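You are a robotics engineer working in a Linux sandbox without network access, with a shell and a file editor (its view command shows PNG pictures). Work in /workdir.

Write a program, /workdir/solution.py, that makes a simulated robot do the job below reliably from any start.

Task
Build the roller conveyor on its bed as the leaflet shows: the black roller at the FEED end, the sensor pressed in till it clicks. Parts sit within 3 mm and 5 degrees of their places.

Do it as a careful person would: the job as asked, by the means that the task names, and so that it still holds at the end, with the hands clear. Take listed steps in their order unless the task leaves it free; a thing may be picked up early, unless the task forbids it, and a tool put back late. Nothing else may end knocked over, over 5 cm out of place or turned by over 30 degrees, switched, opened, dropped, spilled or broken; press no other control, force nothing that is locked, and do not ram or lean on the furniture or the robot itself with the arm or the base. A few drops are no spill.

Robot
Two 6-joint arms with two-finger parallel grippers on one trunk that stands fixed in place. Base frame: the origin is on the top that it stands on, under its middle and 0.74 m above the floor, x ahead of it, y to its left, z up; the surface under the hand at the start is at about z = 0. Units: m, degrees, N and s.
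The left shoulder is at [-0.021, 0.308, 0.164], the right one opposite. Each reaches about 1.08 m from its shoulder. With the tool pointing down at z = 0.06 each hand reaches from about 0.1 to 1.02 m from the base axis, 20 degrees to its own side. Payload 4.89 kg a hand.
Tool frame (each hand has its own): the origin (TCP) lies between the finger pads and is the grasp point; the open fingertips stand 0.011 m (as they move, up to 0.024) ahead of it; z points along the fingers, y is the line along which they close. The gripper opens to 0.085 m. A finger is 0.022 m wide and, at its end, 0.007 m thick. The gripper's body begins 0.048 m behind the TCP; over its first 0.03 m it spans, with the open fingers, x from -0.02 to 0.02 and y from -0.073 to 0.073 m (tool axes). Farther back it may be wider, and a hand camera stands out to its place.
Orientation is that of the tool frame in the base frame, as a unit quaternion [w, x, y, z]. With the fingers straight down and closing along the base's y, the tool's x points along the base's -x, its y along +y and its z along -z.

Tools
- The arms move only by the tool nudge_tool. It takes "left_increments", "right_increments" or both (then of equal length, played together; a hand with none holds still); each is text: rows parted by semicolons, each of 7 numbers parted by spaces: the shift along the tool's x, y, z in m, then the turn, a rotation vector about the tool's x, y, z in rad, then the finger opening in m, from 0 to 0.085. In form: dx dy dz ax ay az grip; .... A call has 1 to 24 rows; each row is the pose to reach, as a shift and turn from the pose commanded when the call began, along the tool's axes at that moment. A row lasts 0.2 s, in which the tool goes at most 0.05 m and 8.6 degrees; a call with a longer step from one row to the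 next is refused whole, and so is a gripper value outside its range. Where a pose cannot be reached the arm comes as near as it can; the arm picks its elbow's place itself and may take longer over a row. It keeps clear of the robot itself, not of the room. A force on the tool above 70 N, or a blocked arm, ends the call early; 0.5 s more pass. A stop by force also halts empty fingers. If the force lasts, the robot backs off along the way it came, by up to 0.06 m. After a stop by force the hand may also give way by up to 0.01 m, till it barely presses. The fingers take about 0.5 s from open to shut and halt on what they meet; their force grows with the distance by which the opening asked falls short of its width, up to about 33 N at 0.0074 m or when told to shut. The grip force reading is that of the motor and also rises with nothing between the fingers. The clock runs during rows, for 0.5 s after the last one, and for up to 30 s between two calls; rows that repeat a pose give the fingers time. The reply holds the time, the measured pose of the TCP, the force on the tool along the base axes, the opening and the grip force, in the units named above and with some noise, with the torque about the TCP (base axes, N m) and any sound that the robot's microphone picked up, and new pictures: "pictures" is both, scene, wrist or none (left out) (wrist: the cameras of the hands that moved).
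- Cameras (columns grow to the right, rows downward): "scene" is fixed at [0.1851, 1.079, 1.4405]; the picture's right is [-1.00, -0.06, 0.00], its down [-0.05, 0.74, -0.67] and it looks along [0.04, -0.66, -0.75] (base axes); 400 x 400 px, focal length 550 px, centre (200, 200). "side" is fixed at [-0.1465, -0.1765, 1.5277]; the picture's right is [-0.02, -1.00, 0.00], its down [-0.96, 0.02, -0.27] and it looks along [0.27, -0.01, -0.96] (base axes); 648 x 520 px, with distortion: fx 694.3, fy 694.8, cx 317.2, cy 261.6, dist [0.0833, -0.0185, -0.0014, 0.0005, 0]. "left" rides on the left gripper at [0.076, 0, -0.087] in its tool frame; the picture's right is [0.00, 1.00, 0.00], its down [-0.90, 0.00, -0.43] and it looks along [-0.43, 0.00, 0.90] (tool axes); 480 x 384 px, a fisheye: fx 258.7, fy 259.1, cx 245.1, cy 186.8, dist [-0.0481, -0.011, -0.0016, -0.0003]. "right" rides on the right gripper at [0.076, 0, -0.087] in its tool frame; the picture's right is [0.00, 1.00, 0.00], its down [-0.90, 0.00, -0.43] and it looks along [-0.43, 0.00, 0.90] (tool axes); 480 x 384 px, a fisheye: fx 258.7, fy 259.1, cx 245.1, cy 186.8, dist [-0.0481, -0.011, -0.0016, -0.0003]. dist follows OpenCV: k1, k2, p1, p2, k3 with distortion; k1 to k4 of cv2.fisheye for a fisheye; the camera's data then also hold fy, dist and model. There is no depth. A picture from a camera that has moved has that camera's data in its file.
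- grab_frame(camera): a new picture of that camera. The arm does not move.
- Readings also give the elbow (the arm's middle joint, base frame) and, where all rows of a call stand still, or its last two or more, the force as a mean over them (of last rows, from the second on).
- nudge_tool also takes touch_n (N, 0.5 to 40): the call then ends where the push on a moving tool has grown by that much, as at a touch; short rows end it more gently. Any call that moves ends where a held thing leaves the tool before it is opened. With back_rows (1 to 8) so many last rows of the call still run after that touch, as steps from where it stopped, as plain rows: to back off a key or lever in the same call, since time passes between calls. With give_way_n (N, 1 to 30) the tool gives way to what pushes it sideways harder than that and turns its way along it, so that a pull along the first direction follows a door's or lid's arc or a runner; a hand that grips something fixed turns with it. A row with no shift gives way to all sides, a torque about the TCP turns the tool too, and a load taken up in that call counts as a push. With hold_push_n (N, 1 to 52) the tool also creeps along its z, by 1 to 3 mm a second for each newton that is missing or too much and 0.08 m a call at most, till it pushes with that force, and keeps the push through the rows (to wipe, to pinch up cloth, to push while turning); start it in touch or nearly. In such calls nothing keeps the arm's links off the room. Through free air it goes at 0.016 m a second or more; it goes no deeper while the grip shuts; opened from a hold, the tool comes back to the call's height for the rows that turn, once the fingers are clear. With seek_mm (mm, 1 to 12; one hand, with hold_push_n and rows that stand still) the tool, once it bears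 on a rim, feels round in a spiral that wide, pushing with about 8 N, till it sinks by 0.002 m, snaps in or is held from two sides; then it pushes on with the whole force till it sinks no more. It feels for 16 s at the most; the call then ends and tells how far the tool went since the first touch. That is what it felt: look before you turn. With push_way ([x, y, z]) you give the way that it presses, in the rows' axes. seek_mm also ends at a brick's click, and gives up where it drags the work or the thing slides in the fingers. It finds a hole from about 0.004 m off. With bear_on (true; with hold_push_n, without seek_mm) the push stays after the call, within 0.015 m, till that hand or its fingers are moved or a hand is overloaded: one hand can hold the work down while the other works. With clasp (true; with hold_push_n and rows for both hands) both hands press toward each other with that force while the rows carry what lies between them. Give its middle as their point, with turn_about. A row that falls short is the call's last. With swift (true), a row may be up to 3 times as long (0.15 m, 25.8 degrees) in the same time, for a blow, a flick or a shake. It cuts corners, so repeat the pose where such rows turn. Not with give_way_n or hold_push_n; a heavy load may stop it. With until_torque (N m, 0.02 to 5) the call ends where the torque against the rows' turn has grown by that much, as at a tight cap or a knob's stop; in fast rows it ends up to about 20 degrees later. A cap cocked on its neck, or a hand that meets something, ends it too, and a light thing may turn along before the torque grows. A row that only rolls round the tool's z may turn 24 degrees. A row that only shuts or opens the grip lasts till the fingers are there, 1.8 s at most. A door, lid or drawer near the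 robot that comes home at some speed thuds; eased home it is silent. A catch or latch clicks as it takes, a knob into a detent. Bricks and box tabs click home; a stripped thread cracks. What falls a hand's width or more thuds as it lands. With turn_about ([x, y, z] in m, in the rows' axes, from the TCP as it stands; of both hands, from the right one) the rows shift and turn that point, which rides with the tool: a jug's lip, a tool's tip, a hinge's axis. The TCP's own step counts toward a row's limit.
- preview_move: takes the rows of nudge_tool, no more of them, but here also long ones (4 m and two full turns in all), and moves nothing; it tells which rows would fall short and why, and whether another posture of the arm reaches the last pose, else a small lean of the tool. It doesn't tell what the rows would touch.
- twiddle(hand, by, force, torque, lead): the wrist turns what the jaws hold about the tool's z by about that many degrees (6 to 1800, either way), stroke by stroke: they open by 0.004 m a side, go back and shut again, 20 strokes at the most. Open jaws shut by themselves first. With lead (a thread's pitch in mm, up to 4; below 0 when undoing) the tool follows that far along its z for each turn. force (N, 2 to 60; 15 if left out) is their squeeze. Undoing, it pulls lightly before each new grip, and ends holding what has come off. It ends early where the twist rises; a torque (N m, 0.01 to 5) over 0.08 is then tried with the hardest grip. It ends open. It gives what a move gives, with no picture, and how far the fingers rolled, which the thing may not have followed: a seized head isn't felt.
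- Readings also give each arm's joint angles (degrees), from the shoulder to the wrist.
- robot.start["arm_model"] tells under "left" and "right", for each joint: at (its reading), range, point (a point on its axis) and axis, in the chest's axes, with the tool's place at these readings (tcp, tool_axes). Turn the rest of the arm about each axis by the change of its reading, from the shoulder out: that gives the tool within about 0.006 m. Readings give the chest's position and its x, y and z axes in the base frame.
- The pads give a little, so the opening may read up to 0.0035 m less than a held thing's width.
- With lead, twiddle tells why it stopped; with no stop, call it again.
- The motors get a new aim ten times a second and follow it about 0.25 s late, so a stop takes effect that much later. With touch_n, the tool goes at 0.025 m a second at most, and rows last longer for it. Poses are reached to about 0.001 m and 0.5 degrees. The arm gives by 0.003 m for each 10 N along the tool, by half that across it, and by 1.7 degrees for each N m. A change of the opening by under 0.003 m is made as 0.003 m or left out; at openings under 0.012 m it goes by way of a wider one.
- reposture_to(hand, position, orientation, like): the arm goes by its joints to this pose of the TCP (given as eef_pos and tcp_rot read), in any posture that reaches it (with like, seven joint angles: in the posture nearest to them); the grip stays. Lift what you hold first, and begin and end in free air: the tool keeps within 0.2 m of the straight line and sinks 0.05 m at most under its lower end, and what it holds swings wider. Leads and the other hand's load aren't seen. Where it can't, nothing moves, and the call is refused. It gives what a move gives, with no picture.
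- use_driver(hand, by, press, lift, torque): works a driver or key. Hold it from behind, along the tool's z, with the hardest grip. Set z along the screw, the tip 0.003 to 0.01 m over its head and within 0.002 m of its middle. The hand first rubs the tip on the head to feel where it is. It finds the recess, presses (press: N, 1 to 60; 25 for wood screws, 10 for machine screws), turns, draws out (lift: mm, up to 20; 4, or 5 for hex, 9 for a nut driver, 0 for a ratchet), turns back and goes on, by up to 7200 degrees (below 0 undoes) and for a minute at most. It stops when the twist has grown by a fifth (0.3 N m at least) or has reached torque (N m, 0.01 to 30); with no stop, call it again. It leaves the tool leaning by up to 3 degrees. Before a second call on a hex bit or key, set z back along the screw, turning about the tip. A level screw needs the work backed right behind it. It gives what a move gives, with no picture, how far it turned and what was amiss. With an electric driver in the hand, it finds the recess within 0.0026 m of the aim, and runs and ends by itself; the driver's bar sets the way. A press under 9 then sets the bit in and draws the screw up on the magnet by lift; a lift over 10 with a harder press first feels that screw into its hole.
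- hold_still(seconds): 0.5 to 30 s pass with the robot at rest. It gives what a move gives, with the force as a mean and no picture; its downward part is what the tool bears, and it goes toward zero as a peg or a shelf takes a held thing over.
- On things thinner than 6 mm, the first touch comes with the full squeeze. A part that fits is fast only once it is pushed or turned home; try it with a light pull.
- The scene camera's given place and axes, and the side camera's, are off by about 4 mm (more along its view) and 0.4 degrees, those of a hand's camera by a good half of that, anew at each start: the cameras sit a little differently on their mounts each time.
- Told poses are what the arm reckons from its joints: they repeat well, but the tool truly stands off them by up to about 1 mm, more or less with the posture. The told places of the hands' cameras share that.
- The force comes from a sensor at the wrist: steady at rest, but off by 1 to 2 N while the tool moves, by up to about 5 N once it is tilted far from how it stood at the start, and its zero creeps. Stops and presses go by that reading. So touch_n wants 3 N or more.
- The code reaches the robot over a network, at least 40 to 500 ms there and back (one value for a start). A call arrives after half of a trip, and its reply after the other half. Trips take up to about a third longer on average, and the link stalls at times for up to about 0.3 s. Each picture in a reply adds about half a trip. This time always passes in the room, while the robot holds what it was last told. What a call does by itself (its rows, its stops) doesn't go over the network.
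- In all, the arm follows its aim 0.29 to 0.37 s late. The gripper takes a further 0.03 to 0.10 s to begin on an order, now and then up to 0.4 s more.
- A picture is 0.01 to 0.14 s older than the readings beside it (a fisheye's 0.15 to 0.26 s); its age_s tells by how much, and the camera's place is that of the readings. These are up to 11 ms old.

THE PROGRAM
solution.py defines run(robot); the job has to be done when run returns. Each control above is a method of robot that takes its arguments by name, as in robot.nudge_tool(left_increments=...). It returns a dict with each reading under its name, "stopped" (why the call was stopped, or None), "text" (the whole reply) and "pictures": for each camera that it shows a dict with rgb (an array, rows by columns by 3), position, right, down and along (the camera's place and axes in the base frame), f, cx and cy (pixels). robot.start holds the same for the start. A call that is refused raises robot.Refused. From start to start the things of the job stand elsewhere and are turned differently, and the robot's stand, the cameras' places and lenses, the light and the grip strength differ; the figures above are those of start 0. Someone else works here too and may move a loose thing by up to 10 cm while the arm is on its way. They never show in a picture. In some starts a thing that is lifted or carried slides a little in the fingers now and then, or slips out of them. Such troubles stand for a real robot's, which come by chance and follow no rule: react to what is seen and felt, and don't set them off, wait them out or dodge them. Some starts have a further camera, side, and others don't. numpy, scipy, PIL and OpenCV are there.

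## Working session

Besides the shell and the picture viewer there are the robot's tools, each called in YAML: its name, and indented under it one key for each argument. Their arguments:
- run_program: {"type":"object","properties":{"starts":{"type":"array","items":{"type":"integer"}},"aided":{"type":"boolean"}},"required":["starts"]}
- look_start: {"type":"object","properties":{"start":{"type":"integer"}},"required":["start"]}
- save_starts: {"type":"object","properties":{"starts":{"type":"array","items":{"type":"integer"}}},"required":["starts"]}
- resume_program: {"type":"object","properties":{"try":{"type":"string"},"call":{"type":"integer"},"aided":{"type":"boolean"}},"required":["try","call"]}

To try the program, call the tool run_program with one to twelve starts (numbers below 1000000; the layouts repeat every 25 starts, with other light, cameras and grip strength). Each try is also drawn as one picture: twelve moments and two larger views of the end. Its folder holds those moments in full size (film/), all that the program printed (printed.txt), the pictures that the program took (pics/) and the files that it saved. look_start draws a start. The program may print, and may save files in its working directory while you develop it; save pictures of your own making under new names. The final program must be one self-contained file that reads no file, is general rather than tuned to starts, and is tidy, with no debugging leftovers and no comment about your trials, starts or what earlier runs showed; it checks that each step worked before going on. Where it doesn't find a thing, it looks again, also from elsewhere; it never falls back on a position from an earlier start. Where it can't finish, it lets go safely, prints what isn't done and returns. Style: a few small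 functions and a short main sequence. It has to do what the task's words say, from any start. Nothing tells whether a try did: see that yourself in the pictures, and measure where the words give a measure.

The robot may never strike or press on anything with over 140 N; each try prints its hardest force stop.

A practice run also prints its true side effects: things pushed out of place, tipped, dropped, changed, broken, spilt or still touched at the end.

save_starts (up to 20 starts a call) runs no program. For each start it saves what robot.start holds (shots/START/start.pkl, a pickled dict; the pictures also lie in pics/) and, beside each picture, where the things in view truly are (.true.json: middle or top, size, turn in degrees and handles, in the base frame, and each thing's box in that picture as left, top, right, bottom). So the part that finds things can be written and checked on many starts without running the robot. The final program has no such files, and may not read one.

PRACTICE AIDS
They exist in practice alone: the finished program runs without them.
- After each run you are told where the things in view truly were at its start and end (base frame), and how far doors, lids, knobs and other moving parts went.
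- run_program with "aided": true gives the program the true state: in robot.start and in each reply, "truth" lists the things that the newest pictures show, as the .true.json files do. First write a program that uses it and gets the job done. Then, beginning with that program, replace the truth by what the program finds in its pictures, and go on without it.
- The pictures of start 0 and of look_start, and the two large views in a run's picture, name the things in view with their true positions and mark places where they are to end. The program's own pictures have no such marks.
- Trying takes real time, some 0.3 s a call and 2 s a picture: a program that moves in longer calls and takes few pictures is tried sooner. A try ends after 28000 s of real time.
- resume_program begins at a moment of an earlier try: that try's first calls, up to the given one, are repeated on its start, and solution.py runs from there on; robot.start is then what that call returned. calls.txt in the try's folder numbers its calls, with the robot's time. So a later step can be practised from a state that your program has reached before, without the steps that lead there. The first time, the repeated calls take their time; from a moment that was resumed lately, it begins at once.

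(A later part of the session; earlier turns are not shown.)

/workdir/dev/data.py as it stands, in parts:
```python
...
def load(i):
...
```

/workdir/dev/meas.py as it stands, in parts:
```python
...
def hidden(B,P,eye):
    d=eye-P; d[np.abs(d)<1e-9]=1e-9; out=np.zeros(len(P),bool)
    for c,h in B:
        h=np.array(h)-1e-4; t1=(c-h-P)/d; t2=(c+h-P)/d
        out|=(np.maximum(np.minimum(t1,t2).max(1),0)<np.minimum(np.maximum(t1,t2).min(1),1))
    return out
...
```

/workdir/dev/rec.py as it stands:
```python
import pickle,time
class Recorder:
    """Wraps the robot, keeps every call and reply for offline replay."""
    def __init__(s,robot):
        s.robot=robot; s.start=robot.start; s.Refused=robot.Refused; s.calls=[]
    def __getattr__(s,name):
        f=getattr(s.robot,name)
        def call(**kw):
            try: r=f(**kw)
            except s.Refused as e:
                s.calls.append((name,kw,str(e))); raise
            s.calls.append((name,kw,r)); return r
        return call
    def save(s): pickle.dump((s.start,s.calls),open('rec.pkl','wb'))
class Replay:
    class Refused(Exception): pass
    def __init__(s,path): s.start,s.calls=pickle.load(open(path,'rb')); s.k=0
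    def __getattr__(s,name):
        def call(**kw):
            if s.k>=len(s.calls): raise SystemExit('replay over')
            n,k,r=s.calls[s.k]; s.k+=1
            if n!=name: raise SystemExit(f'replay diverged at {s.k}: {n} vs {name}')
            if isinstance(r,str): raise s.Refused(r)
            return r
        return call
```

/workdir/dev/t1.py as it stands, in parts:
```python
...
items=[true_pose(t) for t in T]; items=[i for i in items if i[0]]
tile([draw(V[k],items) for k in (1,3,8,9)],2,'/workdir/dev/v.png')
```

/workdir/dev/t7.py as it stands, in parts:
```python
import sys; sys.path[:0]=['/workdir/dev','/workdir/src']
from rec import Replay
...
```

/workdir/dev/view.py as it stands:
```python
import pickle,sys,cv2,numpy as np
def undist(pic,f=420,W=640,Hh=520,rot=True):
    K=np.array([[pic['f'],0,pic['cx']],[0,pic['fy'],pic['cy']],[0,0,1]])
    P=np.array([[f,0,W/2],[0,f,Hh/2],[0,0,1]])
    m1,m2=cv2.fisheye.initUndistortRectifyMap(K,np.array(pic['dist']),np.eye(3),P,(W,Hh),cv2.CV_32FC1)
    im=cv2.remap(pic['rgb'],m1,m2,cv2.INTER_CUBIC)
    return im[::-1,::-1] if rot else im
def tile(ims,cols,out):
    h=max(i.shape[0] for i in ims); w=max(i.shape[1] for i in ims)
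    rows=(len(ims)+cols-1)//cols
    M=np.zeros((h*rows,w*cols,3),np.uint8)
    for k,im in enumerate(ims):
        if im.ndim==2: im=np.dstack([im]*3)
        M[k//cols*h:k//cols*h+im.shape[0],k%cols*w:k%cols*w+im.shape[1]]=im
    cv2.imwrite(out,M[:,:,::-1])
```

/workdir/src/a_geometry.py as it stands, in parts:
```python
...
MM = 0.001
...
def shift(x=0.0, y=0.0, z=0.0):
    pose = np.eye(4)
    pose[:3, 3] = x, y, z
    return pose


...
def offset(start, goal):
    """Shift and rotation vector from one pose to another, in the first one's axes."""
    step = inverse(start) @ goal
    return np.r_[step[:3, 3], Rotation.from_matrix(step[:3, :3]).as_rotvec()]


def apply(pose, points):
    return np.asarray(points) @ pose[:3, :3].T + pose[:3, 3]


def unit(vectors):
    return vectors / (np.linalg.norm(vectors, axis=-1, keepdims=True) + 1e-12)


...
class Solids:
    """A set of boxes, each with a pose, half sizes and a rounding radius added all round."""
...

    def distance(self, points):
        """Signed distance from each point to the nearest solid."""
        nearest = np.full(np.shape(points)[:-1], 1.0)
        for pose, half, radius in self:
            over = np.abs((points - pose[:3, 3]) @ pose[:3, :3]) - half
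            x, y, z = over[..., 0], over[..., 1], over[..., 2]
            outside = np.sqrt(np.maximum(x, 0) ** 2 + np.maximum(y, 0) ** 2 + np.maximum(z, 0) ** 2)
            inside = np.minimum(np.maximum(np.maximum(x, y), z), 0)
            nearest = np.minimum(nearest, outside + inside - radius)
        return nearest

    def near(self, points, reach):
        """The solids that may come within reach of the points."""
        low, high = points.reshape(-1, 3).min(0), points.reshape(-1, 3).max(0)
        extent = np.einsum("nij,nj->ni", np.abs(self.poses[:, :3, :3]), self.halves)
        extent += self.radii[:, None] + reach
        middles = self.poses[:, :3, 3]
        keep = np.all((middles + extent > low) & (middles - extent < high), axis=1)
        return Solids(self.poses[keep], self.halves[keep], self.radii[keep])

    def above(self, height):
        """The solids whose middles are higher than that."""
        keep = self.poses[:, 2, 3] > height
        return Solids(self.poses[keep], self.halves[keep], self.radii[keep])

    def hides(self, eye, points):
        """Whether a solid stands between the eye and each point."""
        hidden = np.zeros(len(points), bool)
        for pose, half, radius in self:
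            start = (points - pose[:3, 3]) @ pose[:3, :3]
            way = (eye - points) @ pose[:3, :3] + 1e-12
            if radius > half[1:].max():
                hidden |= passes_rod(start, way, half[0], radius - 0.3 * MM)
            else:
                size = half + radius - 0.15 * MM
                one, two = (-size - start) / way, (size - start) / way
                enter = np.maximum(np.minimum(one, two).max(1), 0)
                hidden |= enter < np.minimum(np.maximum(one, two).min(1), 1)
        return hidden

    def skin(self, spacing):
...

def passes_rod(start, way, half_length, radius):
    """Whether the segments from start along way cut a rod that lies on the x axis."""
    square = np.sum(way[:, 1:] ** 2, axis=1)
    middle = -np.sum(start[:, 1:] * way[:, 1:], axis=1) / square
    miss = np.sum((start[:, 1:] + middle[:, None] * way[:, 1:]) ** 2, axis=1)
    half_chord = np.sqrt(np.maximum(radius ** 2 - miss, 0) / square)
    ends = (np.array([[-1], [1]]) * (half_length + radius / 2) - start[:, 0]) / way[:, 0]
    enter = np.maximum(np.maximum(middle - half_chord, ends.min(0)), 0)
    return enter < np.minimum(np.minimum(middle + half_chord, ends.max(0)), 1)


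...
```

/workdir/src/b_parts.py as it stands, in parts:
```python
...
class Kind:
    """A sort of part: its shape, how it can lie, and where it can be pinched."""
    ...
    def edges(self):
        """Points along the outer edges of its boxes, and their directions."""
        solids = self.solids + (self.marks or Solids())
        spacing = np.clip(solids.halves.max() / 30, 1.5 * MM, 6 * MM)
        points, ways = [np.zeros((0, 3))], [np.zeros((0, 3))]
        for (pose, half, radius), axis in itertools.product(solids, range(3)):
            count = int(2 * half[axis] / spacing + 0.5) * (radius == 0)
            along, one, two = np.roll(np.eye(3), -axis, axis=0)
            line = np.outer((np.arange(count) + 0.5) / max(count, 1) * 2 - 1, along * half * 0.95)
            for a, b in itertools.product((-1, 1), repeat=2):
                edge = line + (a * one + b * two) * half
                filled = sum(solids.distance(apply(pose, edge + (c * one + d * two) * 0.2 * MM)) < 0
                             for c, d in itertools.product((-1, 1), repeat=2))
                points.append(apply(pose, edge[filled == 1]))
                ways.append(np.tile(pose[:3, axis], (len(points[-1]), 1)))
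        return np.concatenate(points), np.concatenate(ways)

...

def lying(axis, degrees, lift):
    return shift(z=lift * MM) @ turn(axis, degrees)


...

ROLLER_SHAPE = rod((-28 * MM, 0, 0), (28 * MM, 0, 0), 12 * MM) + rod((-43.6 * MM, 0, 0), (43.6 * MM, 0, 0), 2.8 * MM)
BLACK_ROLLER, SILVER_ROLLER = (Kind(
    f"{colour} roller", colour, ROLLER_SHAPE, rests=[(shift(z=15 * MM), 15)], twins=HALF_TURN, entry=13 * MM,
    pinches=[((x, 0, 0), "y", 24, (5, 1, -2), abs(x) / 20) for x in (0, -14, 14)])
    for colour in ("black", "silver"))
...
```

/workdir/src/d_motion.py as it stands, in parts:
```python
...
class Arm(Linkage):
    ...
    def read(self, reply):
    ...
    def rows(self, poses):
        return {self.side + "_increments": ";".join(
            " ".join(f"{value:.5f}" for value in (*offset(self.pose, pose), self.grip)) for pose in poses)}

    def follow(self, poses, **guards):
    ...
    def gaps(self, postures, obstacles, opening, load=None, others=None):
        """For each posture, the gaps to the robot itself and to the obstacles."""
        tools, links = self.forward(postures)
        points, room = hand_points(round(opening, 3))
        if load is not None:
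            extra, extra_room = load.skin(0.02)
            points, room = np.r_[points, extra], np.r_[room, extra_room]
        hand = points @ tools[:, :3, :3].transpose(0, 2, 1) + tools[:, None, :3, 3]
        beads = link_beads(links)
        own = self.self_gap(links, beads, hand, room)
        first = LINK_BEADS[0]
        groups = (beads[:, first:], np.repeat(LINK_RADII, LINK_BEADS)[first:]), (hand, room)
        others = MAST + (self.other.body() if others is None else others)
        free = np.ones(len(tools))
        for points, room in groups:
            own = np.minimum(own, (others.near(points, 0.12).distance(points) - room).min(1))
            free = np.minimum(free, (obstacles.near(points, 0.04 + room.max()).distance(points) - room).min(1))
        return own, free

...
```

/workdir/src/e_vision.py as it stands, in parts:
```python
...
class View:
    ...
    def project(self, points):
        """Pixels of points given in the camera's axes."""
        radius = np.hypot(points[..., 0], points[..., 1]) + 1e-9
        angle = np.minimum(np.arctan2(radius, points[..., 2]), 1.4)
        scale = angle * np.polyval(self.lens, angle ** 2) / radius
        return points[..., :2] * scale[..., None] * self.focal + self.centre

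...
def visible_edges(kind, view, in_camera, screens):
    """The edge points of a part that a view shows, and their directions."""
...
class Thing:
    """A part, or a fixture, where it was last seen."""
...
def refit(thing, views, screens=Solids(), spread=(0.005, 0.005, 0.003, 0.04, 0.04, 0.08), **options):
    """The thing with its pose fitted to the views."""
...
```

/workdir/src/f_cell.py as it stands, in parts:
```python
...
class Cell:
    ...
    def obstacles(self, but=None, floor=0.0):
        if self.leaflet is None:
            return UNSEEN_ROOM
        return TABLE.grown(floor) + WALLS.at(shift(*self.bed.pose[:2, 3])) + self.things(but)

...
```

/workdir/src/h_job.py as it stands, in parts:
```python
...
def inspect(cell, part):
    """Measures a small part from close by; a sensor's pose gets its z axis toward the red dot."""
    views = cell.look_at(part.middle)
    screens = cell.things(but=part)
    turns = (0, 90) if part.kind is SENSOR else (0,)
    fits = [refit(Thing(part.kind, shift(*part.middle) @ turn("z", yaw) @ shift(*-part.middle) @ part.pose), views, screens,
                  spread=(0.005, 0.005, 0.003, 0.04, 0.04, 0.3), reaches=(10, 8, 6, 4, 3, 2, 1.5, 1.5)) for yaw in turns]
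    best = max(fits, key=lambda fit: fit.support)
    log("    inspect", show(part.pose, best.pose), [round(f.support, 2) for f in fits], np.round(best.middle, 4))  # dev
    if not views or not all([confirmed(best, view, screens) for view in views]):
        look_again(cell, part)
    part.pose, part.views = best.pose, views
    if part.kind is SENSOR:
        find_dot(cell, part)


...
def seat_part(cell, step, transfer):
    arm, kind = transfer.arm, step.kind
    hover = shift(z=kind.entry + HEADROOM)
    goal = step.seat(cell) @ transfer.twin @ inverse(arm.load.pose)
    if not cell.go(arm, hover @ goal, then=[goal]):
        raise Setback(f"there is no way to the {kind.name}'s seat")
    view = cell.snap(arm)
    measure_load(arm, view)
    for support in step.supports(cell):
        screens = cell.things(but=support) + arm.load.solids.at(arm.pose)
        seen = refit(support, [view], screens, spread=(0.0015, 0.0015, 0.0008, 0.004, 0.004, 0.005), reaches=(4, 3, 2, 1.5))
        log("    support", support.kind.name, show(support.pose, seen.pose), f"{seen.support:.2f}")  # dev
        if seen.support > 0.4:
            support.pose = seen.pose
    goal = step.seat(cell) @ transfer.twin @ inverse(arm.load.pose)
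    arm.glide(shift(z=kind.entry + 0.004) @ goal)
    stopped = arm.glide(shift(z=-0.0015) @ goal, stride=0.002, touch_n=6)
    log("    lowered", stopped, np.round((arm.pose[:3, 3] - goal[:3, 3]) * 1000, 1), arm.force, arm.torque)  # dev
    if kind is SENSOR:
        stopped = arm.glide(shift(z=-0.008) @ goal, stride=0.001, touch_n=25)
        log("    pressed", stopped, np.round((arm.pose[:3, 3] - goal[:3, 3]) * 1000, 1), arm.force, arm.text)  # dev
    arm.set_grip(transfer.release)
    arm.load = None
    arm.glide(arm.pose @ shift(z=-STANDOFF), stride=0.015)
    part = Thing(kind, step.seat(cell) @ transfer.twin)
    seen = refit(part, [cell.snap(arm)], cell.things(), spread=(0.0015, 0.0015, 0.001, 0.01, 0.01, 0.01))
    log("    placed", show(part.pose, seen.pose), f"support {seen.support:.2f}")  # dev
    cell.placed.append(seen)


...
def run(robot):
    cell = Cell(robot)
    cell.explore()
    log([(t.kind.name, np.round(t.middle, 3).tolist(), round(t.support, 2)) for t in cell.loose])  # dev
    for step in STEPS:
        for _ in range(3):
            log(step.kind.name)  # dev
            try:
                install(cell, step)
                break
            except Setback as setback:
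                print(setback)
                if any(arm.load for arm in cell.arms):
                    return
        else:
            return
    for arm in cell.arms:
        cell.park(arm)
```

```bash
cd /workdir; python - <<'E'
p='src/d_motion.py'
s=open(p).read()
s=s.replace('''        return {self.side + "_increments": ";".join(
            " ".join(f"{value:.5f}" for value in (*offset(self.pose, pose), self.grip)) for pose in poses)}
''','''        """The poses as the robot's rows; past half a turn the rotation vectors run on without a jump."""
        steps = np.array([offset(self.pose, pose) for pose in poses])
        for last, step in itertools.pairwise(steps[:, 3:]):
            step[:] = min(step, step - 2 * np.pi * unit(step), key=lambda vector: np.linalg.norm(vector - last))
        return {self.side + "_increments": ";".join(" ".join(f"{v:.5f}" for v in (*step, self.grip)) for step in steps)}
''')
s=s.replace('''            own = np.minimum(own, (others.near(points, 0.12).distance(points) - room).min(1))
            free = np.minimum(free, (obstacles.near(points, 0.04 + room.max()).distance(points) - room).min(1))
''','''            own, free = np.minimum(own, others.gap(points, room)), np.minimum(free, obstacles.gap(points, room))
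''')
open(p,'w').write(s)
p='src/a_geometry.py'
s=open(p).read()
a=s.index("    def distance(self"); b=s.index("    def above(self")
s=s[:a]+'''    def distance(self, points):
        """Signed distance from each point to the nearest solid."""
        nearest = np.full(np.shape(points)[:-1], 1.0)
        for solid in self:
            nearest = np.minimum(nearest, box_distance(points, *solid))
        return nearest

    def gap(self, clouds, room, enough=0.04):
        """For each cloud of spheres with radii room, its gap to the solids, as far as it is under enough."""
        low, high = clouds.min(1) - room.max() - enough, clouds.max(1) + room.max() + enough
        extent = np.einsum("nij,nj->ni", np.abs(self.poses[:, :3, :3]), self.halves) + self.radii[:, None]
        middles = self.poses[:, :3, 3]
        close = np.all(((middles + extent)[:, None] > low) & ((middles - extent)[:, None] < high), axis=2)
        gaps = np.full(len(clouds), enough)
        for solid, rows in zip(self, close):
            if rows.any():
                gaps[rows] = np.minimum(gaps[rows], (box_distance(clouds[rows], *solid) - room).min(1))
        return gaps

'''+s[b:]
s=s.replace('''def passes_rod(''','''def box_distance(points, pose, half, radius):
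    x, y, z = (np.abs(points @ pose[:3, k] - pose[:3, 3] @ pose[:3, k]) - half[k] for k in range(3))
    outside = np.sqrt(np.maximum(x, 0) ** 2 + np.maximum(y, 0) ** 2 + np.maximum(z, 0) ** 2)
    return outside + np.minimum(np.maximum(np.maximum(x, y), z), 0) - radius


def passes_rod(''')
s=s.replace('''        hidden = np.zeros(len(points), bool)
        for pose, half, radius in self:
            start = (points - pose[:3, 3]) @ pose[:3, :3]
            way = (eye - points) @ pose[:3, :3] + 1e-12
            if radius > half[1:].max():
                hidden |= passes_rod(start, way, half[0], radius - 0.3 * MM)
            else:
                size = half + radius - 0.15 * MM
                one, two = (-size - start) / way, (size - start) / way
                enter = np.maximum(np.minimum(one, two).max(1), 0)
                hidden |= enter < np.minimum(np.maximum(one, two).min(1), 1)
        return hidden
''','''        hidden = np.zeros(len(points), bool)
        rays, middles = unit(points - eye), self.poses[:, :3, 3] - eye
        bounds = np.linalg.norm(self.halves, axis=1) + self.radii * 1.8
        aimed = np.sum(middles ** 2, axis=1)[:, None] - np.maximum(middles @ rays.T, 0) ** 2 < bounds[:, None] ** 2
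        for (pose, half, radius), rows in zip(self, aimed):
            if rows.any():
                start, way = (points[rows] - pose[:3, 3]) @ pose[:3, :3], (eye - points[rows]) @ pose[:3, :3] + 1e-12
                hidden[rows] |= (passes_rod(start, way, half[0], radius - 0.3 * MM) if radius > half[1:].max()
                                 else passes_box(start, way, half + radius - 0.15 * MM))
        return hidden
''')
s=s.replace('''def passes_rod(''','''def passes_box(start, way, half):
    """Whether the segments from start along way cut a box round the origin."""
    one, two = ((-half - start) / way).T, ((half - start) / way).T
    return functools.reduce(np.maximum, np.minimum(one, two), 0) < functools.reduce(np.minimum, np.maximum(one, two), 1)


def passes_rod(''')
open(p,'w').write(s)
E
cat > dev/replay.py <<'E'
"""replay.py RUN [p] [o=first:last]  -- replays a run; o dumps overlays of the fits on the newest view of each"""
import sys; sys.path[:0]=['/workdir/dev','/workdir/src']
from rec import Replay
import h_job,e_vision,f_cell,cProfile,pstats,pickle
from e_vision import *
from view import tile
fits=[]
orig=e_vision.fit_edges
def fe(kind,views,in_camera,spread,screens=Solids(),**kw):
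    x,s=orig(kind,views,in_camera,spread,screens,**kw)
    if max(spread)>1e-4 and views: fits.append((R.k,kind,[(v,in_camera(x,v),screens) for v in views],s))
    return x,s
for m in (h_job,e_vision,f_cell): m.fit_edges=fe
def overlay(kind,v,M,screens,label,size=480):
    P,_=visible_edges(kind,v,M,screens); px=v.project(apply(M,P))
    if not len(px): px=np.array([[240,190.]])
    lo,hi=px.min(0),px.max(0); c=(lo+hi)/2; z=size/max((hi-lo).max()+30,90)
    A=np.array([[-z,0,size/2+z*c[0]],[0,-z,size/2+z*c[1]]])
    im=cv2.warpAffine(np.uint8(np.clip(v.image/v.arm.white*170,0,255)),A,(size,size),flags=cv2.INTER_CUBIC)
    for u,w in px@A[:,:2].T+A[:,2]: cv2.circle(im,(int(round(u)),int(round(w))),1,(0,255,0),-1)
    cv2.putText(im,label,(4,16),0,0.5,(255,255,255),1); return im
R=Replay(f'/workdir/runs/{sys.argv[1]}/rec.pkl')
pr=cProfile.Profile(); pr.enable()
try: h_job.run(R)
except SystemExit as e: print(e)
pr.disable()
for a in sys.argv[2:]:
    if a=='p': pstats.Stats(pr).sort_stats('cumtime').print_stats(22)
    if a.startswith('o='):
        lo,hi=map(int,a[2:].split(':'))
        ims=[overlay(k,*vs[0],f'{n} {k.name} {s:.2f}') for n,k,vs,s in fits if lo<=n<=hi]
        print(len(ims),'overlays'); tile(ims[:12],4,'/workdir/dev/v.png')
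E
python dev/replay.py 012_start17 p o=62:200 | grep -v '^$' | cut -c1-150 | tail -28
```

```text
there is no way to the black roller's seat
         8180307 function calls (8177767 primitive calls) in 24.744 seconds
   Ordered by: cumulative time
   List reduced from 423 to 22 due to restriction <22>
   ncalls  tottime  percall  cumtime  percall filename:lineno(function)
        1    0.000    0.000   24.747   24.747 /workdir/src/h_job.py:181(run)
        1    0.000    0.000   15.511   15.511 /workdir/src/f_cell.py:79(explore)
       10    0.003    0.000   14.351    1.435 /workdir/src/e_vision.py:225(find)
       10    0.198    0.020   10.255    1.025 /workdir/src/e_vision.py:175(candidates)
        3    0.001    0.000    9.232    3.077 /workdir/src/h_job.py:161(install)
     7694    0.067    0.000    8.394    0.001 {built-in method builtins.sum}
      842    0.098    0.000    6.667    0.008 /workdir/src/d_motion.py:108(gaps)
     2199    0.007    0.000    6.090    0.003 /workdir/src/e_vision.py:188(<genexpr>)
     1149    5.989    0.005    5.989    0.005 {filter2D}
       36    0.000    0.000    5.437    0.151 /workdir/src/f_cell.py:35(go)
       36    0.001    0.000    5.420    0.151 /workdir/src/d_motion.py:174(travel)
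       36    0.011    0.000    5.248    0.146 /workdir/src/d_motion.py:147(route)
2657/1993    0.002    0.000    4.316    0.002 {built-in method builtins.all}
      732    0.006    0.000    4.306    0.006 /workdir/src/d_motion.py:164(<genexpr>)
       77    0.001    0.000    3.984    0.052 /workdir/dev/replay.py:9(fe)
       77    0.127    0.002    3.975    0.052 /workdir/src/e_vision.py:110(fit_edges)
       24    0.324    0.013    3.837    0.160 /workdir/src/e_vision.py:159(plan_view)
       14    0.054    0.004    3.784    0.270 /workdir/src/g_plan.py:45(transfers)
   470345    3.708    0.000    3.708    0.000 {method 'reduce' of 'numpy.ufunc' objects}
       70    0.001    0.000    3.683    0.053 /workdir/src/e_vision.py:197(refit)
     3368    0.570    0.000    3.249    0.001 /workdir/src/a_geometry.py:111(gap)
   113014    1.430    0.000    3.184    0.000 /workdir/src/a_geometry.py:164(box_distance)
13 overlays
```

View /workdir/dev/v.png

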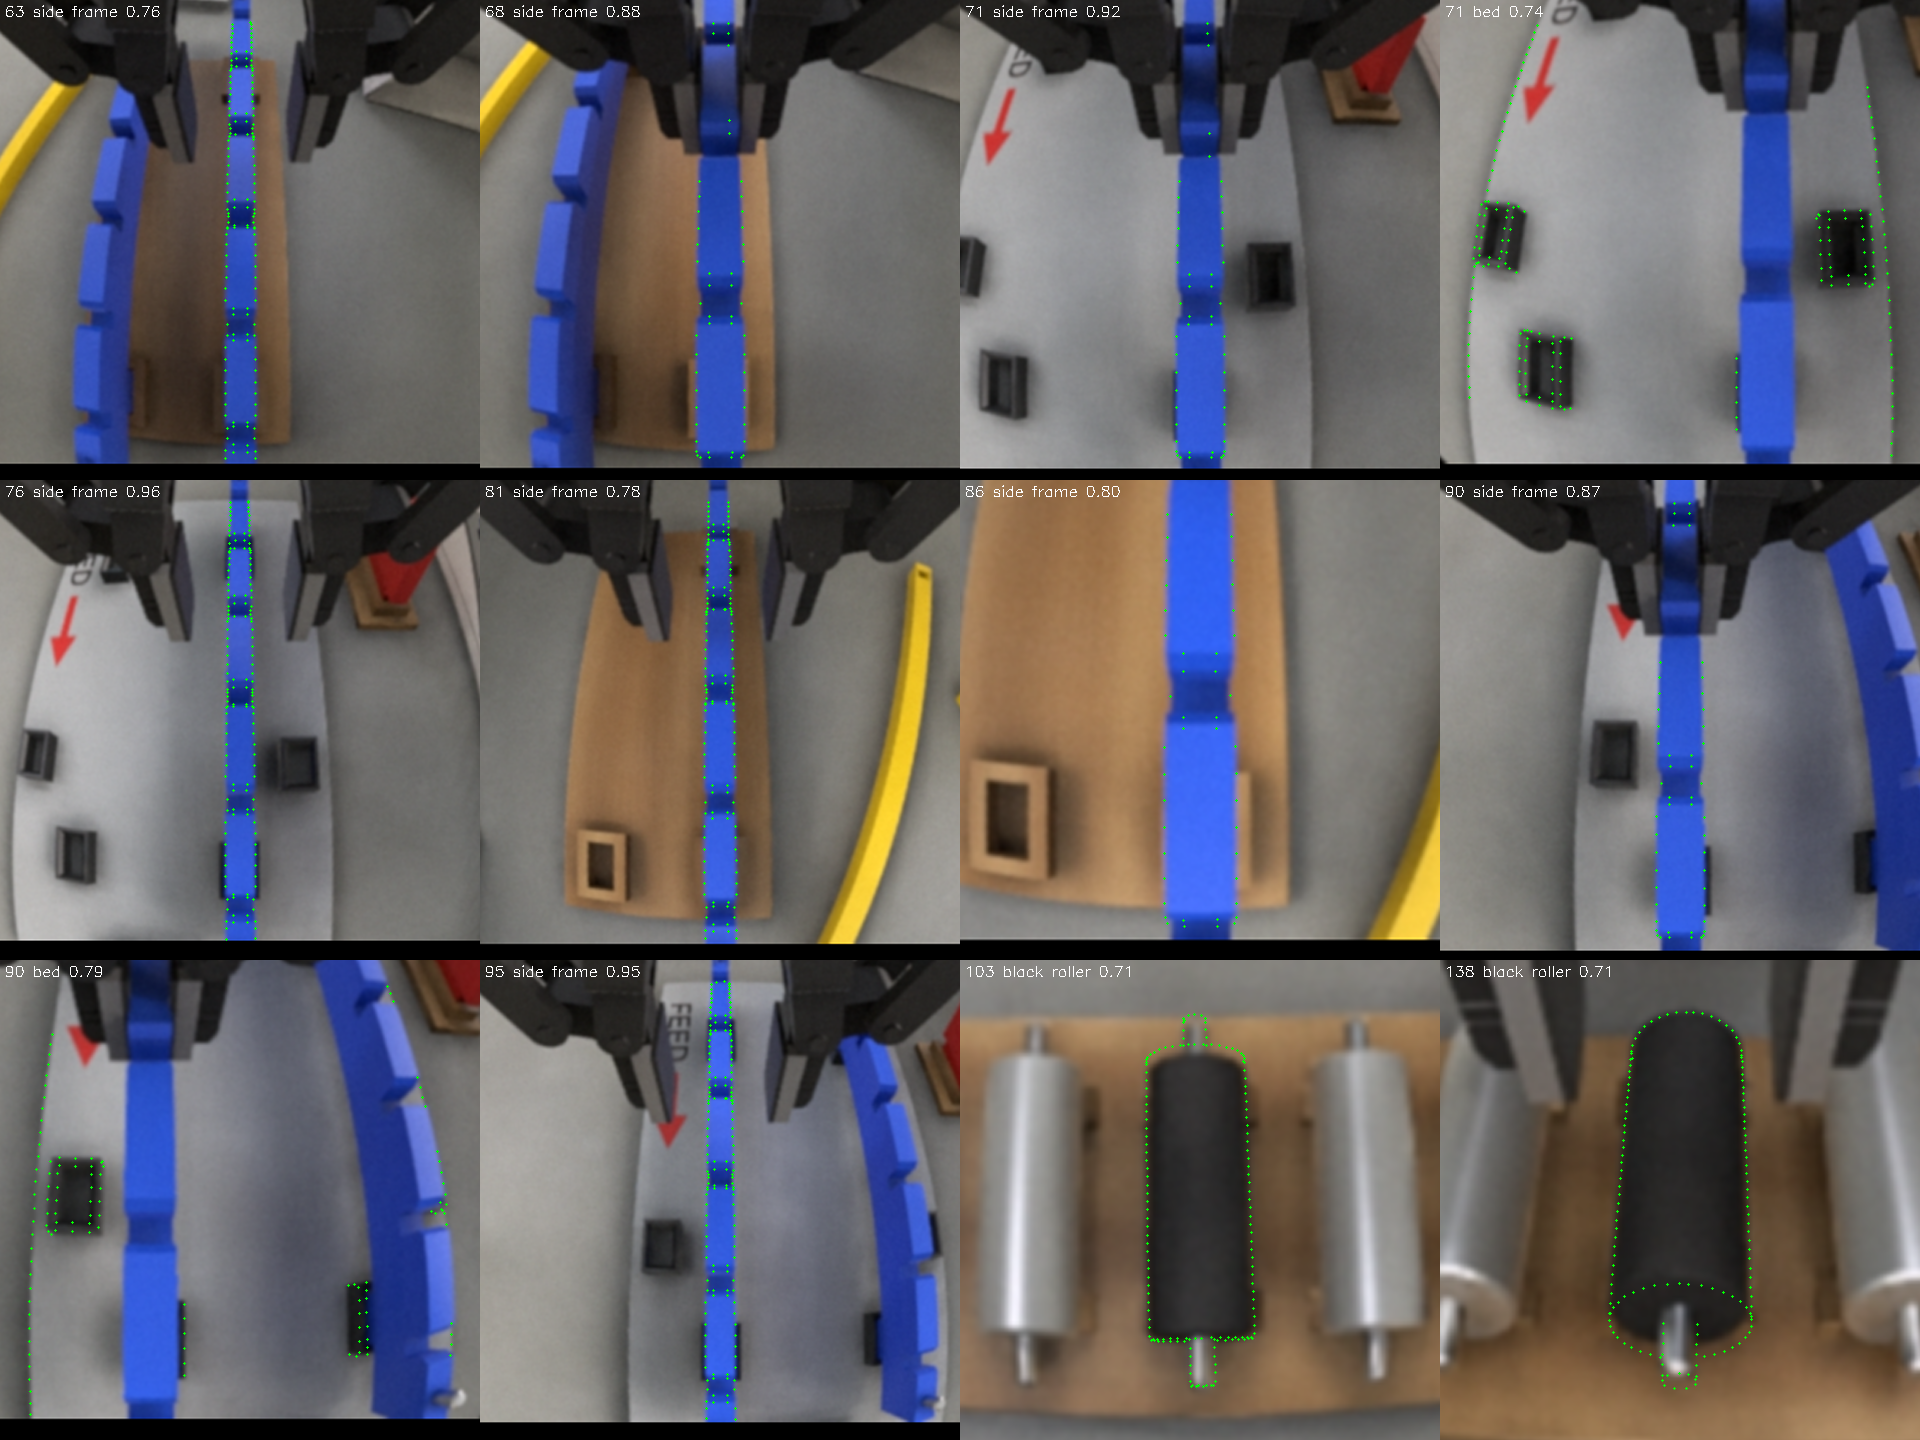

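```bash
cd /workdir; cat >> dev/replay.py <<'E'
if 'save' in sys.argv:
    for a in {v.arm for f in fits for v,_,_ in f[2]}: a.robot=None; a.load=None
    pickle.dump([(n,k.name,vs,s) for n,k,vs,s in fits],open(f'/workdir/runs/{sys.argv[1]}/fits.pkl','wb'))
E
python dev/replay.py 012_start17 save >/dev/null; cat > dev/t8.py <<'E'
import sys,pickle; sys.path[:0]=['/workdir/dev','/workdir/src']
from e_vision import *
F=pickle.load(open('/workdir/runs/012_start17/fits.pkl','rb'))
f=[f for f in F if f[0]==103][0]; views=[v for v,_,_ in f[2]]; pose=views[0].pose@f[2][0][1]
for k0,dy in ((BLACK_ROLLER,0),(SILVER_ROLLER,0.04),(SILVER_ROLLER,-0.04)):
  for L in (32,32.5,33,33.5,34):
    out=[]
    for r,ar,al in ((12,2.5,45),(12,2.5,44),(12,3,45),(11.5,2.5,45),(12,2,45)):
        sol=rod((-(L-r/2)*MM,0,0),((L-r/2)*MM,0,0),r*MM)+rod((-(al-ar/2)*MM,0,0),((al-ar/2)*MM,0,0),ar*MM)
        k=Kind('r',k0.colour,sol,[])
        t=refit(Thing(k,shift(0,dy)@pose),views,reaches=(6,4,3,2,1.5,1.5)); out.append(f'{t.support:.3f} z{t.pose[2,3]*1000:.1f}')
    print(k0.colour,L,*out)
E
python dev/t8.py
```

```text
black 32 0.783 z18.2 0.800 z18.2 0.773 z18.2 0.786 z18.7 0.814 z18.2
black 32.5 0.858 z17.9 0.865 z18.0 0.836 z17.9 0.843 z18.2 0.866 z17.9
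black 33 0.857 z17.9 0.844 z17.9 0.801 z17.8 0.866 z17.7 0.864 z17.9
black 33.5 0.786 z18.0 0.767 z18.0 0.741 z17.9 0.795 z17.9 0.779 z18.0
black 34 0.747 z18.2 0.732 z18.2 0.710 z18.1 0.766 z18.2 0.736 z18.3
silver 32 0.769 z18.2 0.795 z18.1 0.801 z17.9 0.727 z19.0 0.795 z18.2
silver 32.5 0.778 z17.8 0.805 z17.8 0.795 z17.8 0.778 z18.3 0.767 z17.9
silver 33 0.773 z17.7 0.813 z17.6 0.774 z17.8 0.764 z18.1 0.734 z17.9
silver 33.5 0.751 z17.9 0.712 z17.6 0.761 z17.7 0.720 z18.6 0.773 z18.1
silver 34 0.691 z17.9 0.639 z17.7 0.708 z17.6 0.708 z18.5 0.688 z18.0
silver 32 0.834 z19.0 0.837 z18.9 0.785 z19.2 0.731 z19.9 0.829 z19.0
silver 32.5 0.849 z18.7 0.823 z18.6 0.820 z18.7 0.828 z18.8 0.826 z18.7
silver 33 0.814 z18.8 0.848 z18.5 0.801 z18.8 0.810 z18.3 0.825 z18.7
silver 33.5 0.777 z18.8 0.764 z18.7 0.768 z18.8 0.754 z18.5 0.786 z18.8
silver 34 0.738 z18.8 0.742 z18.9 0.732 z18.9 0.724 z18.9 0.756 z18.9
```

```bash
cd /workdir; python - <<'E'
p='src/b_parts.py'
s=open(p).read()
s=s.replace('''ROLLER_SHAPE = rod((-28 * MM, 0, 0), (28 * MM, 0, 0), 12 * MM) + rod((-43.6 * MM, 0, 0), (43.6 * MM, 0, 0), 2.8 * MM)''','''ROLLER_SHAPE = cylinder(32.8, 12) + cylinder(44.7, 2.5)''')
s=s.replace('''def lying(''','''def cylinder(half_length, radius):
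    """A capsule along x that stands for a cylinder: half of each round end counts toward its length."""
    return Solids([np.eye(4)], [(half_length - radius / 2) * MM, 0, 0], [radius * MM])


def lying(''')
s=s.replace('''count = int(2 * half[axis] / spacing + 0.5) * (radius == 0)''','''count = int(max(2 * half[axis] / spacing, min(half[axis] / MM, 5)) + 0.5) * (radius == 0)''')
open(p,'w').write(s)
p='src/h_job.py'
s=open(p).read()
s=s.replace('log("    lowered", stopped,','log("    lowered", bool(stopped),')
s=s.replace('round(t.support, 2))','round(float(t.support), 2))').replace('round(f.support, 2)','round(float(f.support), 2)')
open(p,'w').write(s)
E
```

```text
(no output)
```

run_program:
  starts: [17]

```text
start 17: the program ran to its end; ended at 481 s after 272 calls; force stops 0; side effects: none; picture: runs/013_start17/film.png
truly, at the start (base frame, m): side frame middle [0.39, -0.297, 0.039], turned -79.0 degrees; guide rail middle [0.151, -0.238, 0.008], turned 137.0 degrees; side frame middle [0.442, -0.287, 0.039], turned -79.0 degrees; guide rail middle [0.292, -0.283, 0.008], turned -100.0 degrees; drive roller middle [0.233, 0.387, 0.018], turned -89.0 degrees; roller middle [0.234, 0.347, 0.018], turned -89.0 degrees; roller middle [0.234, 0.307, 0.018], turned -89.0 degrees; roller middle [0.323, 0.561, 0.012], turned -45.0 degrees; roller middle [0.232, 0.467, 0.018], turned -89.0 degrees; roller middle [0.232, 0.427, 0.018], turned -89.0 degrees; sensor arch middle [0.584, 0.365, 0.058], turned 82.0 degrees; end stop middle [0.445, 0.13, 0.044], turned 2.0 degrees; counting sensor middle [0.471, 0.274, 0.012], turned 134.0 degrees; leaflet middle [0.604, 0.024, 0.133], turned -91.0 degrees; frame rack middle [0.416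, -0.292, 0.009], turned -79.0 degrees; slotted block middle [0.445, 0.13, 0.009], turned 2.0 degrees
truly, at the end (base frame, m): side frame middle [0.35, 0.05, 0.043], turned 90.0 degrees; guide rail middle [0.35, 0.051, 0.07], turned 90.0 degrees; side frame middle [0.27, 0.05, 0.043], turned 90.0 degrees; guide rail middle [0.292, -0.283, 0.008], turned -100.0 degrees; drive roller middle [0.309, 0.15, 0.051], turned 90.0 degrees; roller middle [0.309, 0.03, 0.051], turned 90.0 degrees; roller middle [0.31, 0.111, 0.051], turned -90.0 degrees; roller middle [0.309, -0.05, 0.051], turned -89.0 degrees; roller middle [0.31, 0.071, 0.051], turned -90.0 degrees; roller middle [0.312, -0.01, 0.051], turned 90.0 degrees; sensor arch middle [0.584, 0.365, 0.058], turned 82.0 degrees; end stop middle [0.445, 0.13, 0.044], turned 2.0 degrees; counting sensor middle [0.471, 0.274, 0.012], turned 134.0 degrees; slotted block middle [0.445, 0.13, 0.009], turned 2.0 degrees; conveyor bed middle [0.31, 0.05, 0.012], turned -90.0 degrees; leaflet middle [0.604, 0.024, 0.133], turned -91.0 degrees
firm silver roller support 0.64 share 0.52
    confirm silver roller support 0.89 share 0.41
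  right lean 0/0 0.046 0.0285 0.3 [-0.     0.     0.019]
    hover [-0.3, -0.1, 0.1, -0.0, -0.6, 0.0] support 0.73
    confirm silver roller support 0.67 share 0.53
    down None [-0.2, -0.1, -2.1, 0.3, 0.2, 0.1] [-0.6 -0.3  0.1]
    grip 0.024 [-0.2, -0.1, -2.0, 0.3, 0.2, 0.1] [-0.4 -0.4 -0.4]
    lifted None 0.024 [-0.9 -0.5 -0.8]
    in hand [-0.9, 0.1, 0.7, -0.0, 1.6, 0.2] support 0.77
    in hand [2.4, -0.0, -1.0, 0.0, -1.5, -0.1] support 0.61
    support side frame [0.0, 0.2, 0.2, 0.0, -0.0, -0.0] 0.77
    support side frame [0.0, 0.2, 0.2, -0.0, 0.1, -0.0] 0.79
    lowered True [0.7 0.  1.7] [-0.8 -0.5 -0.2] [ 0.07 -0.12  0.01]
    placed [-0.7, 0.7, 0.8, -0.0, 0.0, -0.1] support 0.91
silver roller
    inspect [0.6, 5.0, -0.3, 0.0, -0.7, -3.2] [0.64] [0.3219 0.5619 0.0118]
    confirm silver roller support 0.67 share 0.54
    confirm silver roller support 0.64 share 0.54
  left lean 0/0 0.046 0.0285 0.3 [-0.    -0.     0.023]
    hover [-0.0, 0.1, -0.6, -0.0, -0.1, 0.3] support 0.65
    confirm silver roller support 0.66 share 0.55
    down None [-0.2, 0.2, 0.1, -0.2, -0.0, -0.1] [-0.5 -0.3  0.4]
    grip 0.0236 [-0.2, 0.2, 0.1, -0.2, -0.0, -0.1] [-0.4 -0.2  0.6]
    lifted None 0.0236 [ 0.   0.  -0.6]
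    in hand [-0.3, 0.2, 0.7, -0.0, -1.1, 0.2] support 0.53
    in hand [0.4, 0.3, -0.2, -0.1, -0.4, 0.3] support 0.78
    support side frame [-1.0, -0.3, 0.3, 0.0, -0.0, 0.1] 0.85
    support side frame [-1.4, -0.2, 0.0, 0.0, 0.0, 0.1] 0.85
    lowered False [-0.1 -0.  -0.1] [-0.6  0.6  2.8] [-0.02 -0.15  0.02]
    placed [-0.9, 0.3, 0.3, -0.0, -0.1, 0.4] support 0.94
guide rail
  right lean 16/15 0.034 0.034 0.3 [0.087 0.    0.033]
    hover [0.4, -0.7, 2.0, 0.7, -1.4, -0.6] support 0.86
    confirm guide rail support 0.79 share 0.98
    down None [-0.2, -0.1, -0.6, 0.1, 0.1, -0.0] [-0.4 -0.5 -0.2]
    grip 0.012 [-0.3, -0.1, -0.7, 0.1, 0.1, -0.1] [-0.3 -0.8 -0.4]
    lifted None 0.012 [-0.2 -0.9 -1.6]
    in hand [0.0, 0.5, -0.4, -0.0, 0.8, -0.2] support 0.85
    in hand [-0.1, 0.0, -0.8, -0.0, 0.6, 0.0] support 0.88
    support side frame [0.0, 0.0, 0.0, 0.0, 0.0, 0.0] 0.00
    lowered True [-0.4 -0.6 11.3] [-0.7 -2.  -1.9] [ 0.15 -0.13  0.03]
    placed [-0.2, -0.2, 0.4, 0.0, -0.1, 0.1] support 0.77
guide rail
no grasp takes the guide rail to its seat
guide rail
no grasp takes the guide rail to its seat
guide rail
no grasp takes the guide rail to its seat
```

```bash
cd /workdir; cat runs/013_start17/printed.txt | cut -c1-200 | tail -n +21 | grep -v 'confirm\|lifted\|  down None' | head -120
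```

```text
    in hand [0.0, -0.3, 1.1, -0.1, 1.3, -0.1] support 0.71
    in hand [0.6, 0.4, -0.1, 0.1, -0.3, 0.5] support 0.64
    support bed [-0.3, 0.1, -0.3, 0.0, -0.0, 0.0] 0.79
    lowered True [ 0.4 -0.2 10.4] [-0.5 -2.4 -1.5] [-0.09 -0.05 -0.01]
    placed [-0.9, 0.0, 0.5, 0.0, -0.1, 0.2] support 0.94
black roller
    inspect [0.6, -0.4, -0.4, -0.0, 1.5, -0.5] [0.84] [0.233  0.3872 0.0176]
  right lean 1/0 0.0285 0.046 0.3 [-0.     0.     0.019]
    hover [-0.4, -0.5, -0.4, -0.0, -0.8, 0.6] support 0.71
    grip 0.024 [0.7, 0.4, -0.9, -0.3, -0.1, 0.0] [-0.6 -0.4  0.8]
    in hand [-2.4, 0.3, 1.2, -0.0, 1.3, 0.1] support 0.75
    in hand [0.5, -0.2, 0.6, 0.0, -0.2, -0.3] support 0.79
    support side frame [0.6, 0.9, 0.0, 0.0, 0.1, 0.0] 0.90
    support side frame [1.0, 1.1, -0.1, -0.0, -0.0, 0.1] 0.81
    lowered False [ 0.  0. -1.] [-0.3 -0.6  0.6] [ 0.09 -0.03  0.02]
    placed [1.3, 0.6, -0.8, -0.0, 0.0, 0.1] support 0.87
silver roller
    inspect [0.2, -0.4, -1.2, 0.0, -0.3, -1.3] [0.86] [0.2347 0.3074 0.017 ]
  left lean 15/0 0.031 0.0285 0.3 [-0.    -0.005  0.019]
    hover [-0.1, 0.5, 1.1, -0.0, -0.7, 0.4] support 0.78
    grip 0.024 [0.0, 0.2, -0.1, -0.1, 0.2, -0.2] [ 0.5 -0.2  0.6]
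    in hand [-0.4, 0.4, -0.2, -0.1, 1.0, 0.1] support 0.82
    in hand [0.3, 0.1, 0.9, -0.0, -2.9, -0.1] support 0.74
    support side frame [-1.0, 0.3, 0.0, -0.0, -0.0, 0.1] 0.91
    support side frame [-1.3, 0.0, -0.0, -0.1, 0.0, 0.1] 0.87
    lowered False [-0.1 -0.5  0.1] [-0.8 -0.1  3.3] [ 0.   -0.23 -0.01]
    placed [-1.0, -0.5, 0.3, -0.0, -0.1, 0.2] support 0.91
silver roller
    inspect [-0.1, 0.3, -1.1, 0.0, -0.5, -1.0] [0.85] [0.2315 0.4673 0.0178]
  left lean 16/15 0.0285 0.0285 0.3 [0.005 0.    0.019]
    hover [-0.0, 0.4, 0.4, 0.0, -0.7, 0.6] support 0.82
    grip 0.024 [-0.1, -0.8, 0.3, -0.0, -0.2, -0.4] [-1.  -0.6  1. ]
    in hand [0.6, 0.3, 0.9, -0.1, -0.0, 0.6] support 0.72
    in hand [-0.2, 0.1, -0.3, 0.0, -0.0, -0.3] support 0.85
    support side frame [-0.3, -0.4, -0.1, 0.0, 0.0, 0.0] 0.88
    support side frame [0.3, -0.4, -0.2, -0.1, 0.0, 0.0] 0.89
    lowered False [ 0.1  0.2 -0.4] [-0.5 -0.4  3.3] [ 0.12 -0.06 -0.01]
    placed [-1.6, 0.7, 0.4, 0.0, 0.0, 0.1] support 0.76
silver roller
    inspect [-0.3, 0.5, -1.2, 0.0, 0.2, -0.1] [0.83] [0.2337 0.3478 0.018 ]
  right lean 0/0 0.046 0.0285 0.3 [-0.     0.     0.019]
    hover [-0.3, -0.5, -0.6, -0.0, -0.2, -0.1] support 0.68
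    grip 0.0236 [0.1, 0.5, 0.3, 0.2, 0.1, -0.0] [-0.9 -0.2  0.3]
    in hand [-1.3, 0.4, 0.6, -0.1, -1.4, 0.3] support 0.65
    in hand [0.7, -0.3, 0.5, 0.1, -0.5, -0.0] support 0.64
    support side frame [1.0, 0.1, 0.1, 0.0, -0.0, -0.1] 0.81
    support side frame [0.9, 0.1, 0.2, -0.1, -0.0, -0.1] 0.81
    lowered False [ 0.2  0.2 -0.8] [-0.5  0.1  2.7] [-0.01 -0.24  0.01]
    placed [1.1, 0.3, 0.6, 0.0, 0.1, 0.1] support 0.92
silver roller
    inspect [0.2, -0.3, -0.8, 0.0, -1.0, -0.6] [0.77] [0.2323 0.4271 0.0171]
  right lean 0/0 0.046 0.0285 0.3 [-0.     0.     0.019]
    hover [-0.3, -0.1, 0.1, -0.0, -0.6, 0.0] support 0.73
    grip 0.024 [-0.2, -0.1, -2.0, 0.3, 0.2, 0.1] [-0.4 -0.4 -0.4]
    in hand [-0.9, 0.1, 0.7, -0.0, 1.6, 0.2] support 0.77
    in hand [2.4, -0.0, -1.0, 0.0, -1.5, -0.1] support 0.61
    support side frame [0.0, 0.2, 0.2, 0.0, -0.0, -0.0] 0.77
    support side frame [0.0, 0.2, 0.2, -0.0, 0.1, -0.0] 0.79
    lowered True [0.7 0.  1.7] [-0.8 -0.5 -0.2] [ 0.07 -0.12  0.01]
    placed [-0.7, 0.7, 0.8, -0.0, 0.0, -0.1] support 0.91
silver roller
    inspect [0.6, 5.0, -0.3, 0.0, -0.7, -3.2] [0.64] [0.3219 0.5619 0.0118]
  left lean 0/0 0.046 0.0285 0.3 [-0.    -0.     0.023]
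    hover [-0.0, 0.1, -0.6, -0.0, -0.1, 0.3] support 0.65
    grip 0.0236 [-0.2, 0.2, 0.1, -0.2, -0.0, -0.1] [-0.4 -0.2  0.6]
    in hand [-0.3, 0.2, 0.7, -0.0, -1.1, 0.2] support 0.53
    in hand [0.4, 0.3, -0.2, -0.1, -0.4, 0.3] support 0.78
    support side frame [-1.0, -0.3, 0.3, 0.0, -0.0, 0.1] 0.85
    support side frame [-1.4, -0.2, 0.0, 0.0, 0.0, 0.1] 0.85
    lowered False [-0.1 -0.  -0.1] [-0.6  0.6  2.8] [-0.02 -0.15  0.02]
    placed [-0.9, 0.3, 0.3, -0.0, -0.1, 0.4] support 0.94
guide rail
  right lean 16/15 0.034 0.034 0.3 [0.087 0.    0.033]
    hover [0.4, -0.7, 2.0, 0.7, -1.4, -0.6] support 0.86
    grip 0.012 [-0.3, -0.1, -0.7, 0.1, 0.1, -0.1] [-0.3 -0.8 -0.4]
    in hand [0.0, 0.5, -0.4, -0.0, 0.8, -0.2] support 0.85
    in hand [-0.1, 0.0, -0.8, -0.0, 0.6, 0.0] support 0.88
    support side frame [0.0, 0.0, 0.0, 0.0, 0.0, 0.0] 0.00
    lowered True [-0.4 -0.6 11.3] [-0.7 -2.  -1.9] [ 0.15 -0.13  0.03]
    placed [-0.2, -0.2, 0.4, 0.0, -0.1, 0.1] support 0.77
guide rail
no grasp takes the guide rail to its seat
guide rail
no grasp takes the guide rail to its seat
guide rail
no grasp takes the guide rail to its seat
```

```bash
cd /workdir; sed -i 's/ims=\[overlay(k,\*vs\[0\],f.{n} {k.name} {s:.2f}.) for n,k,vs,s in fits if lo<=n<=hi\]/pat=[x[2:] for x in sys.argv if x.startswith("k=")]; ims=[overlay(k,*vs[0],f"{n} {k.name} {s:.2f}") for n,k,vs,s in fits if lo<=n<=hi and (not pat or any(p in k.name for p in pat)) and ("hand" not in sys.argv or np.linalg.norm(apply(vs[0][1],k.core.mean(0)))<0.14)]/' dev/replay.py; python dev/replay.py 013_start17 save o=100:300 k=roller hand | tail -1
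```

```text
12 overlays
```

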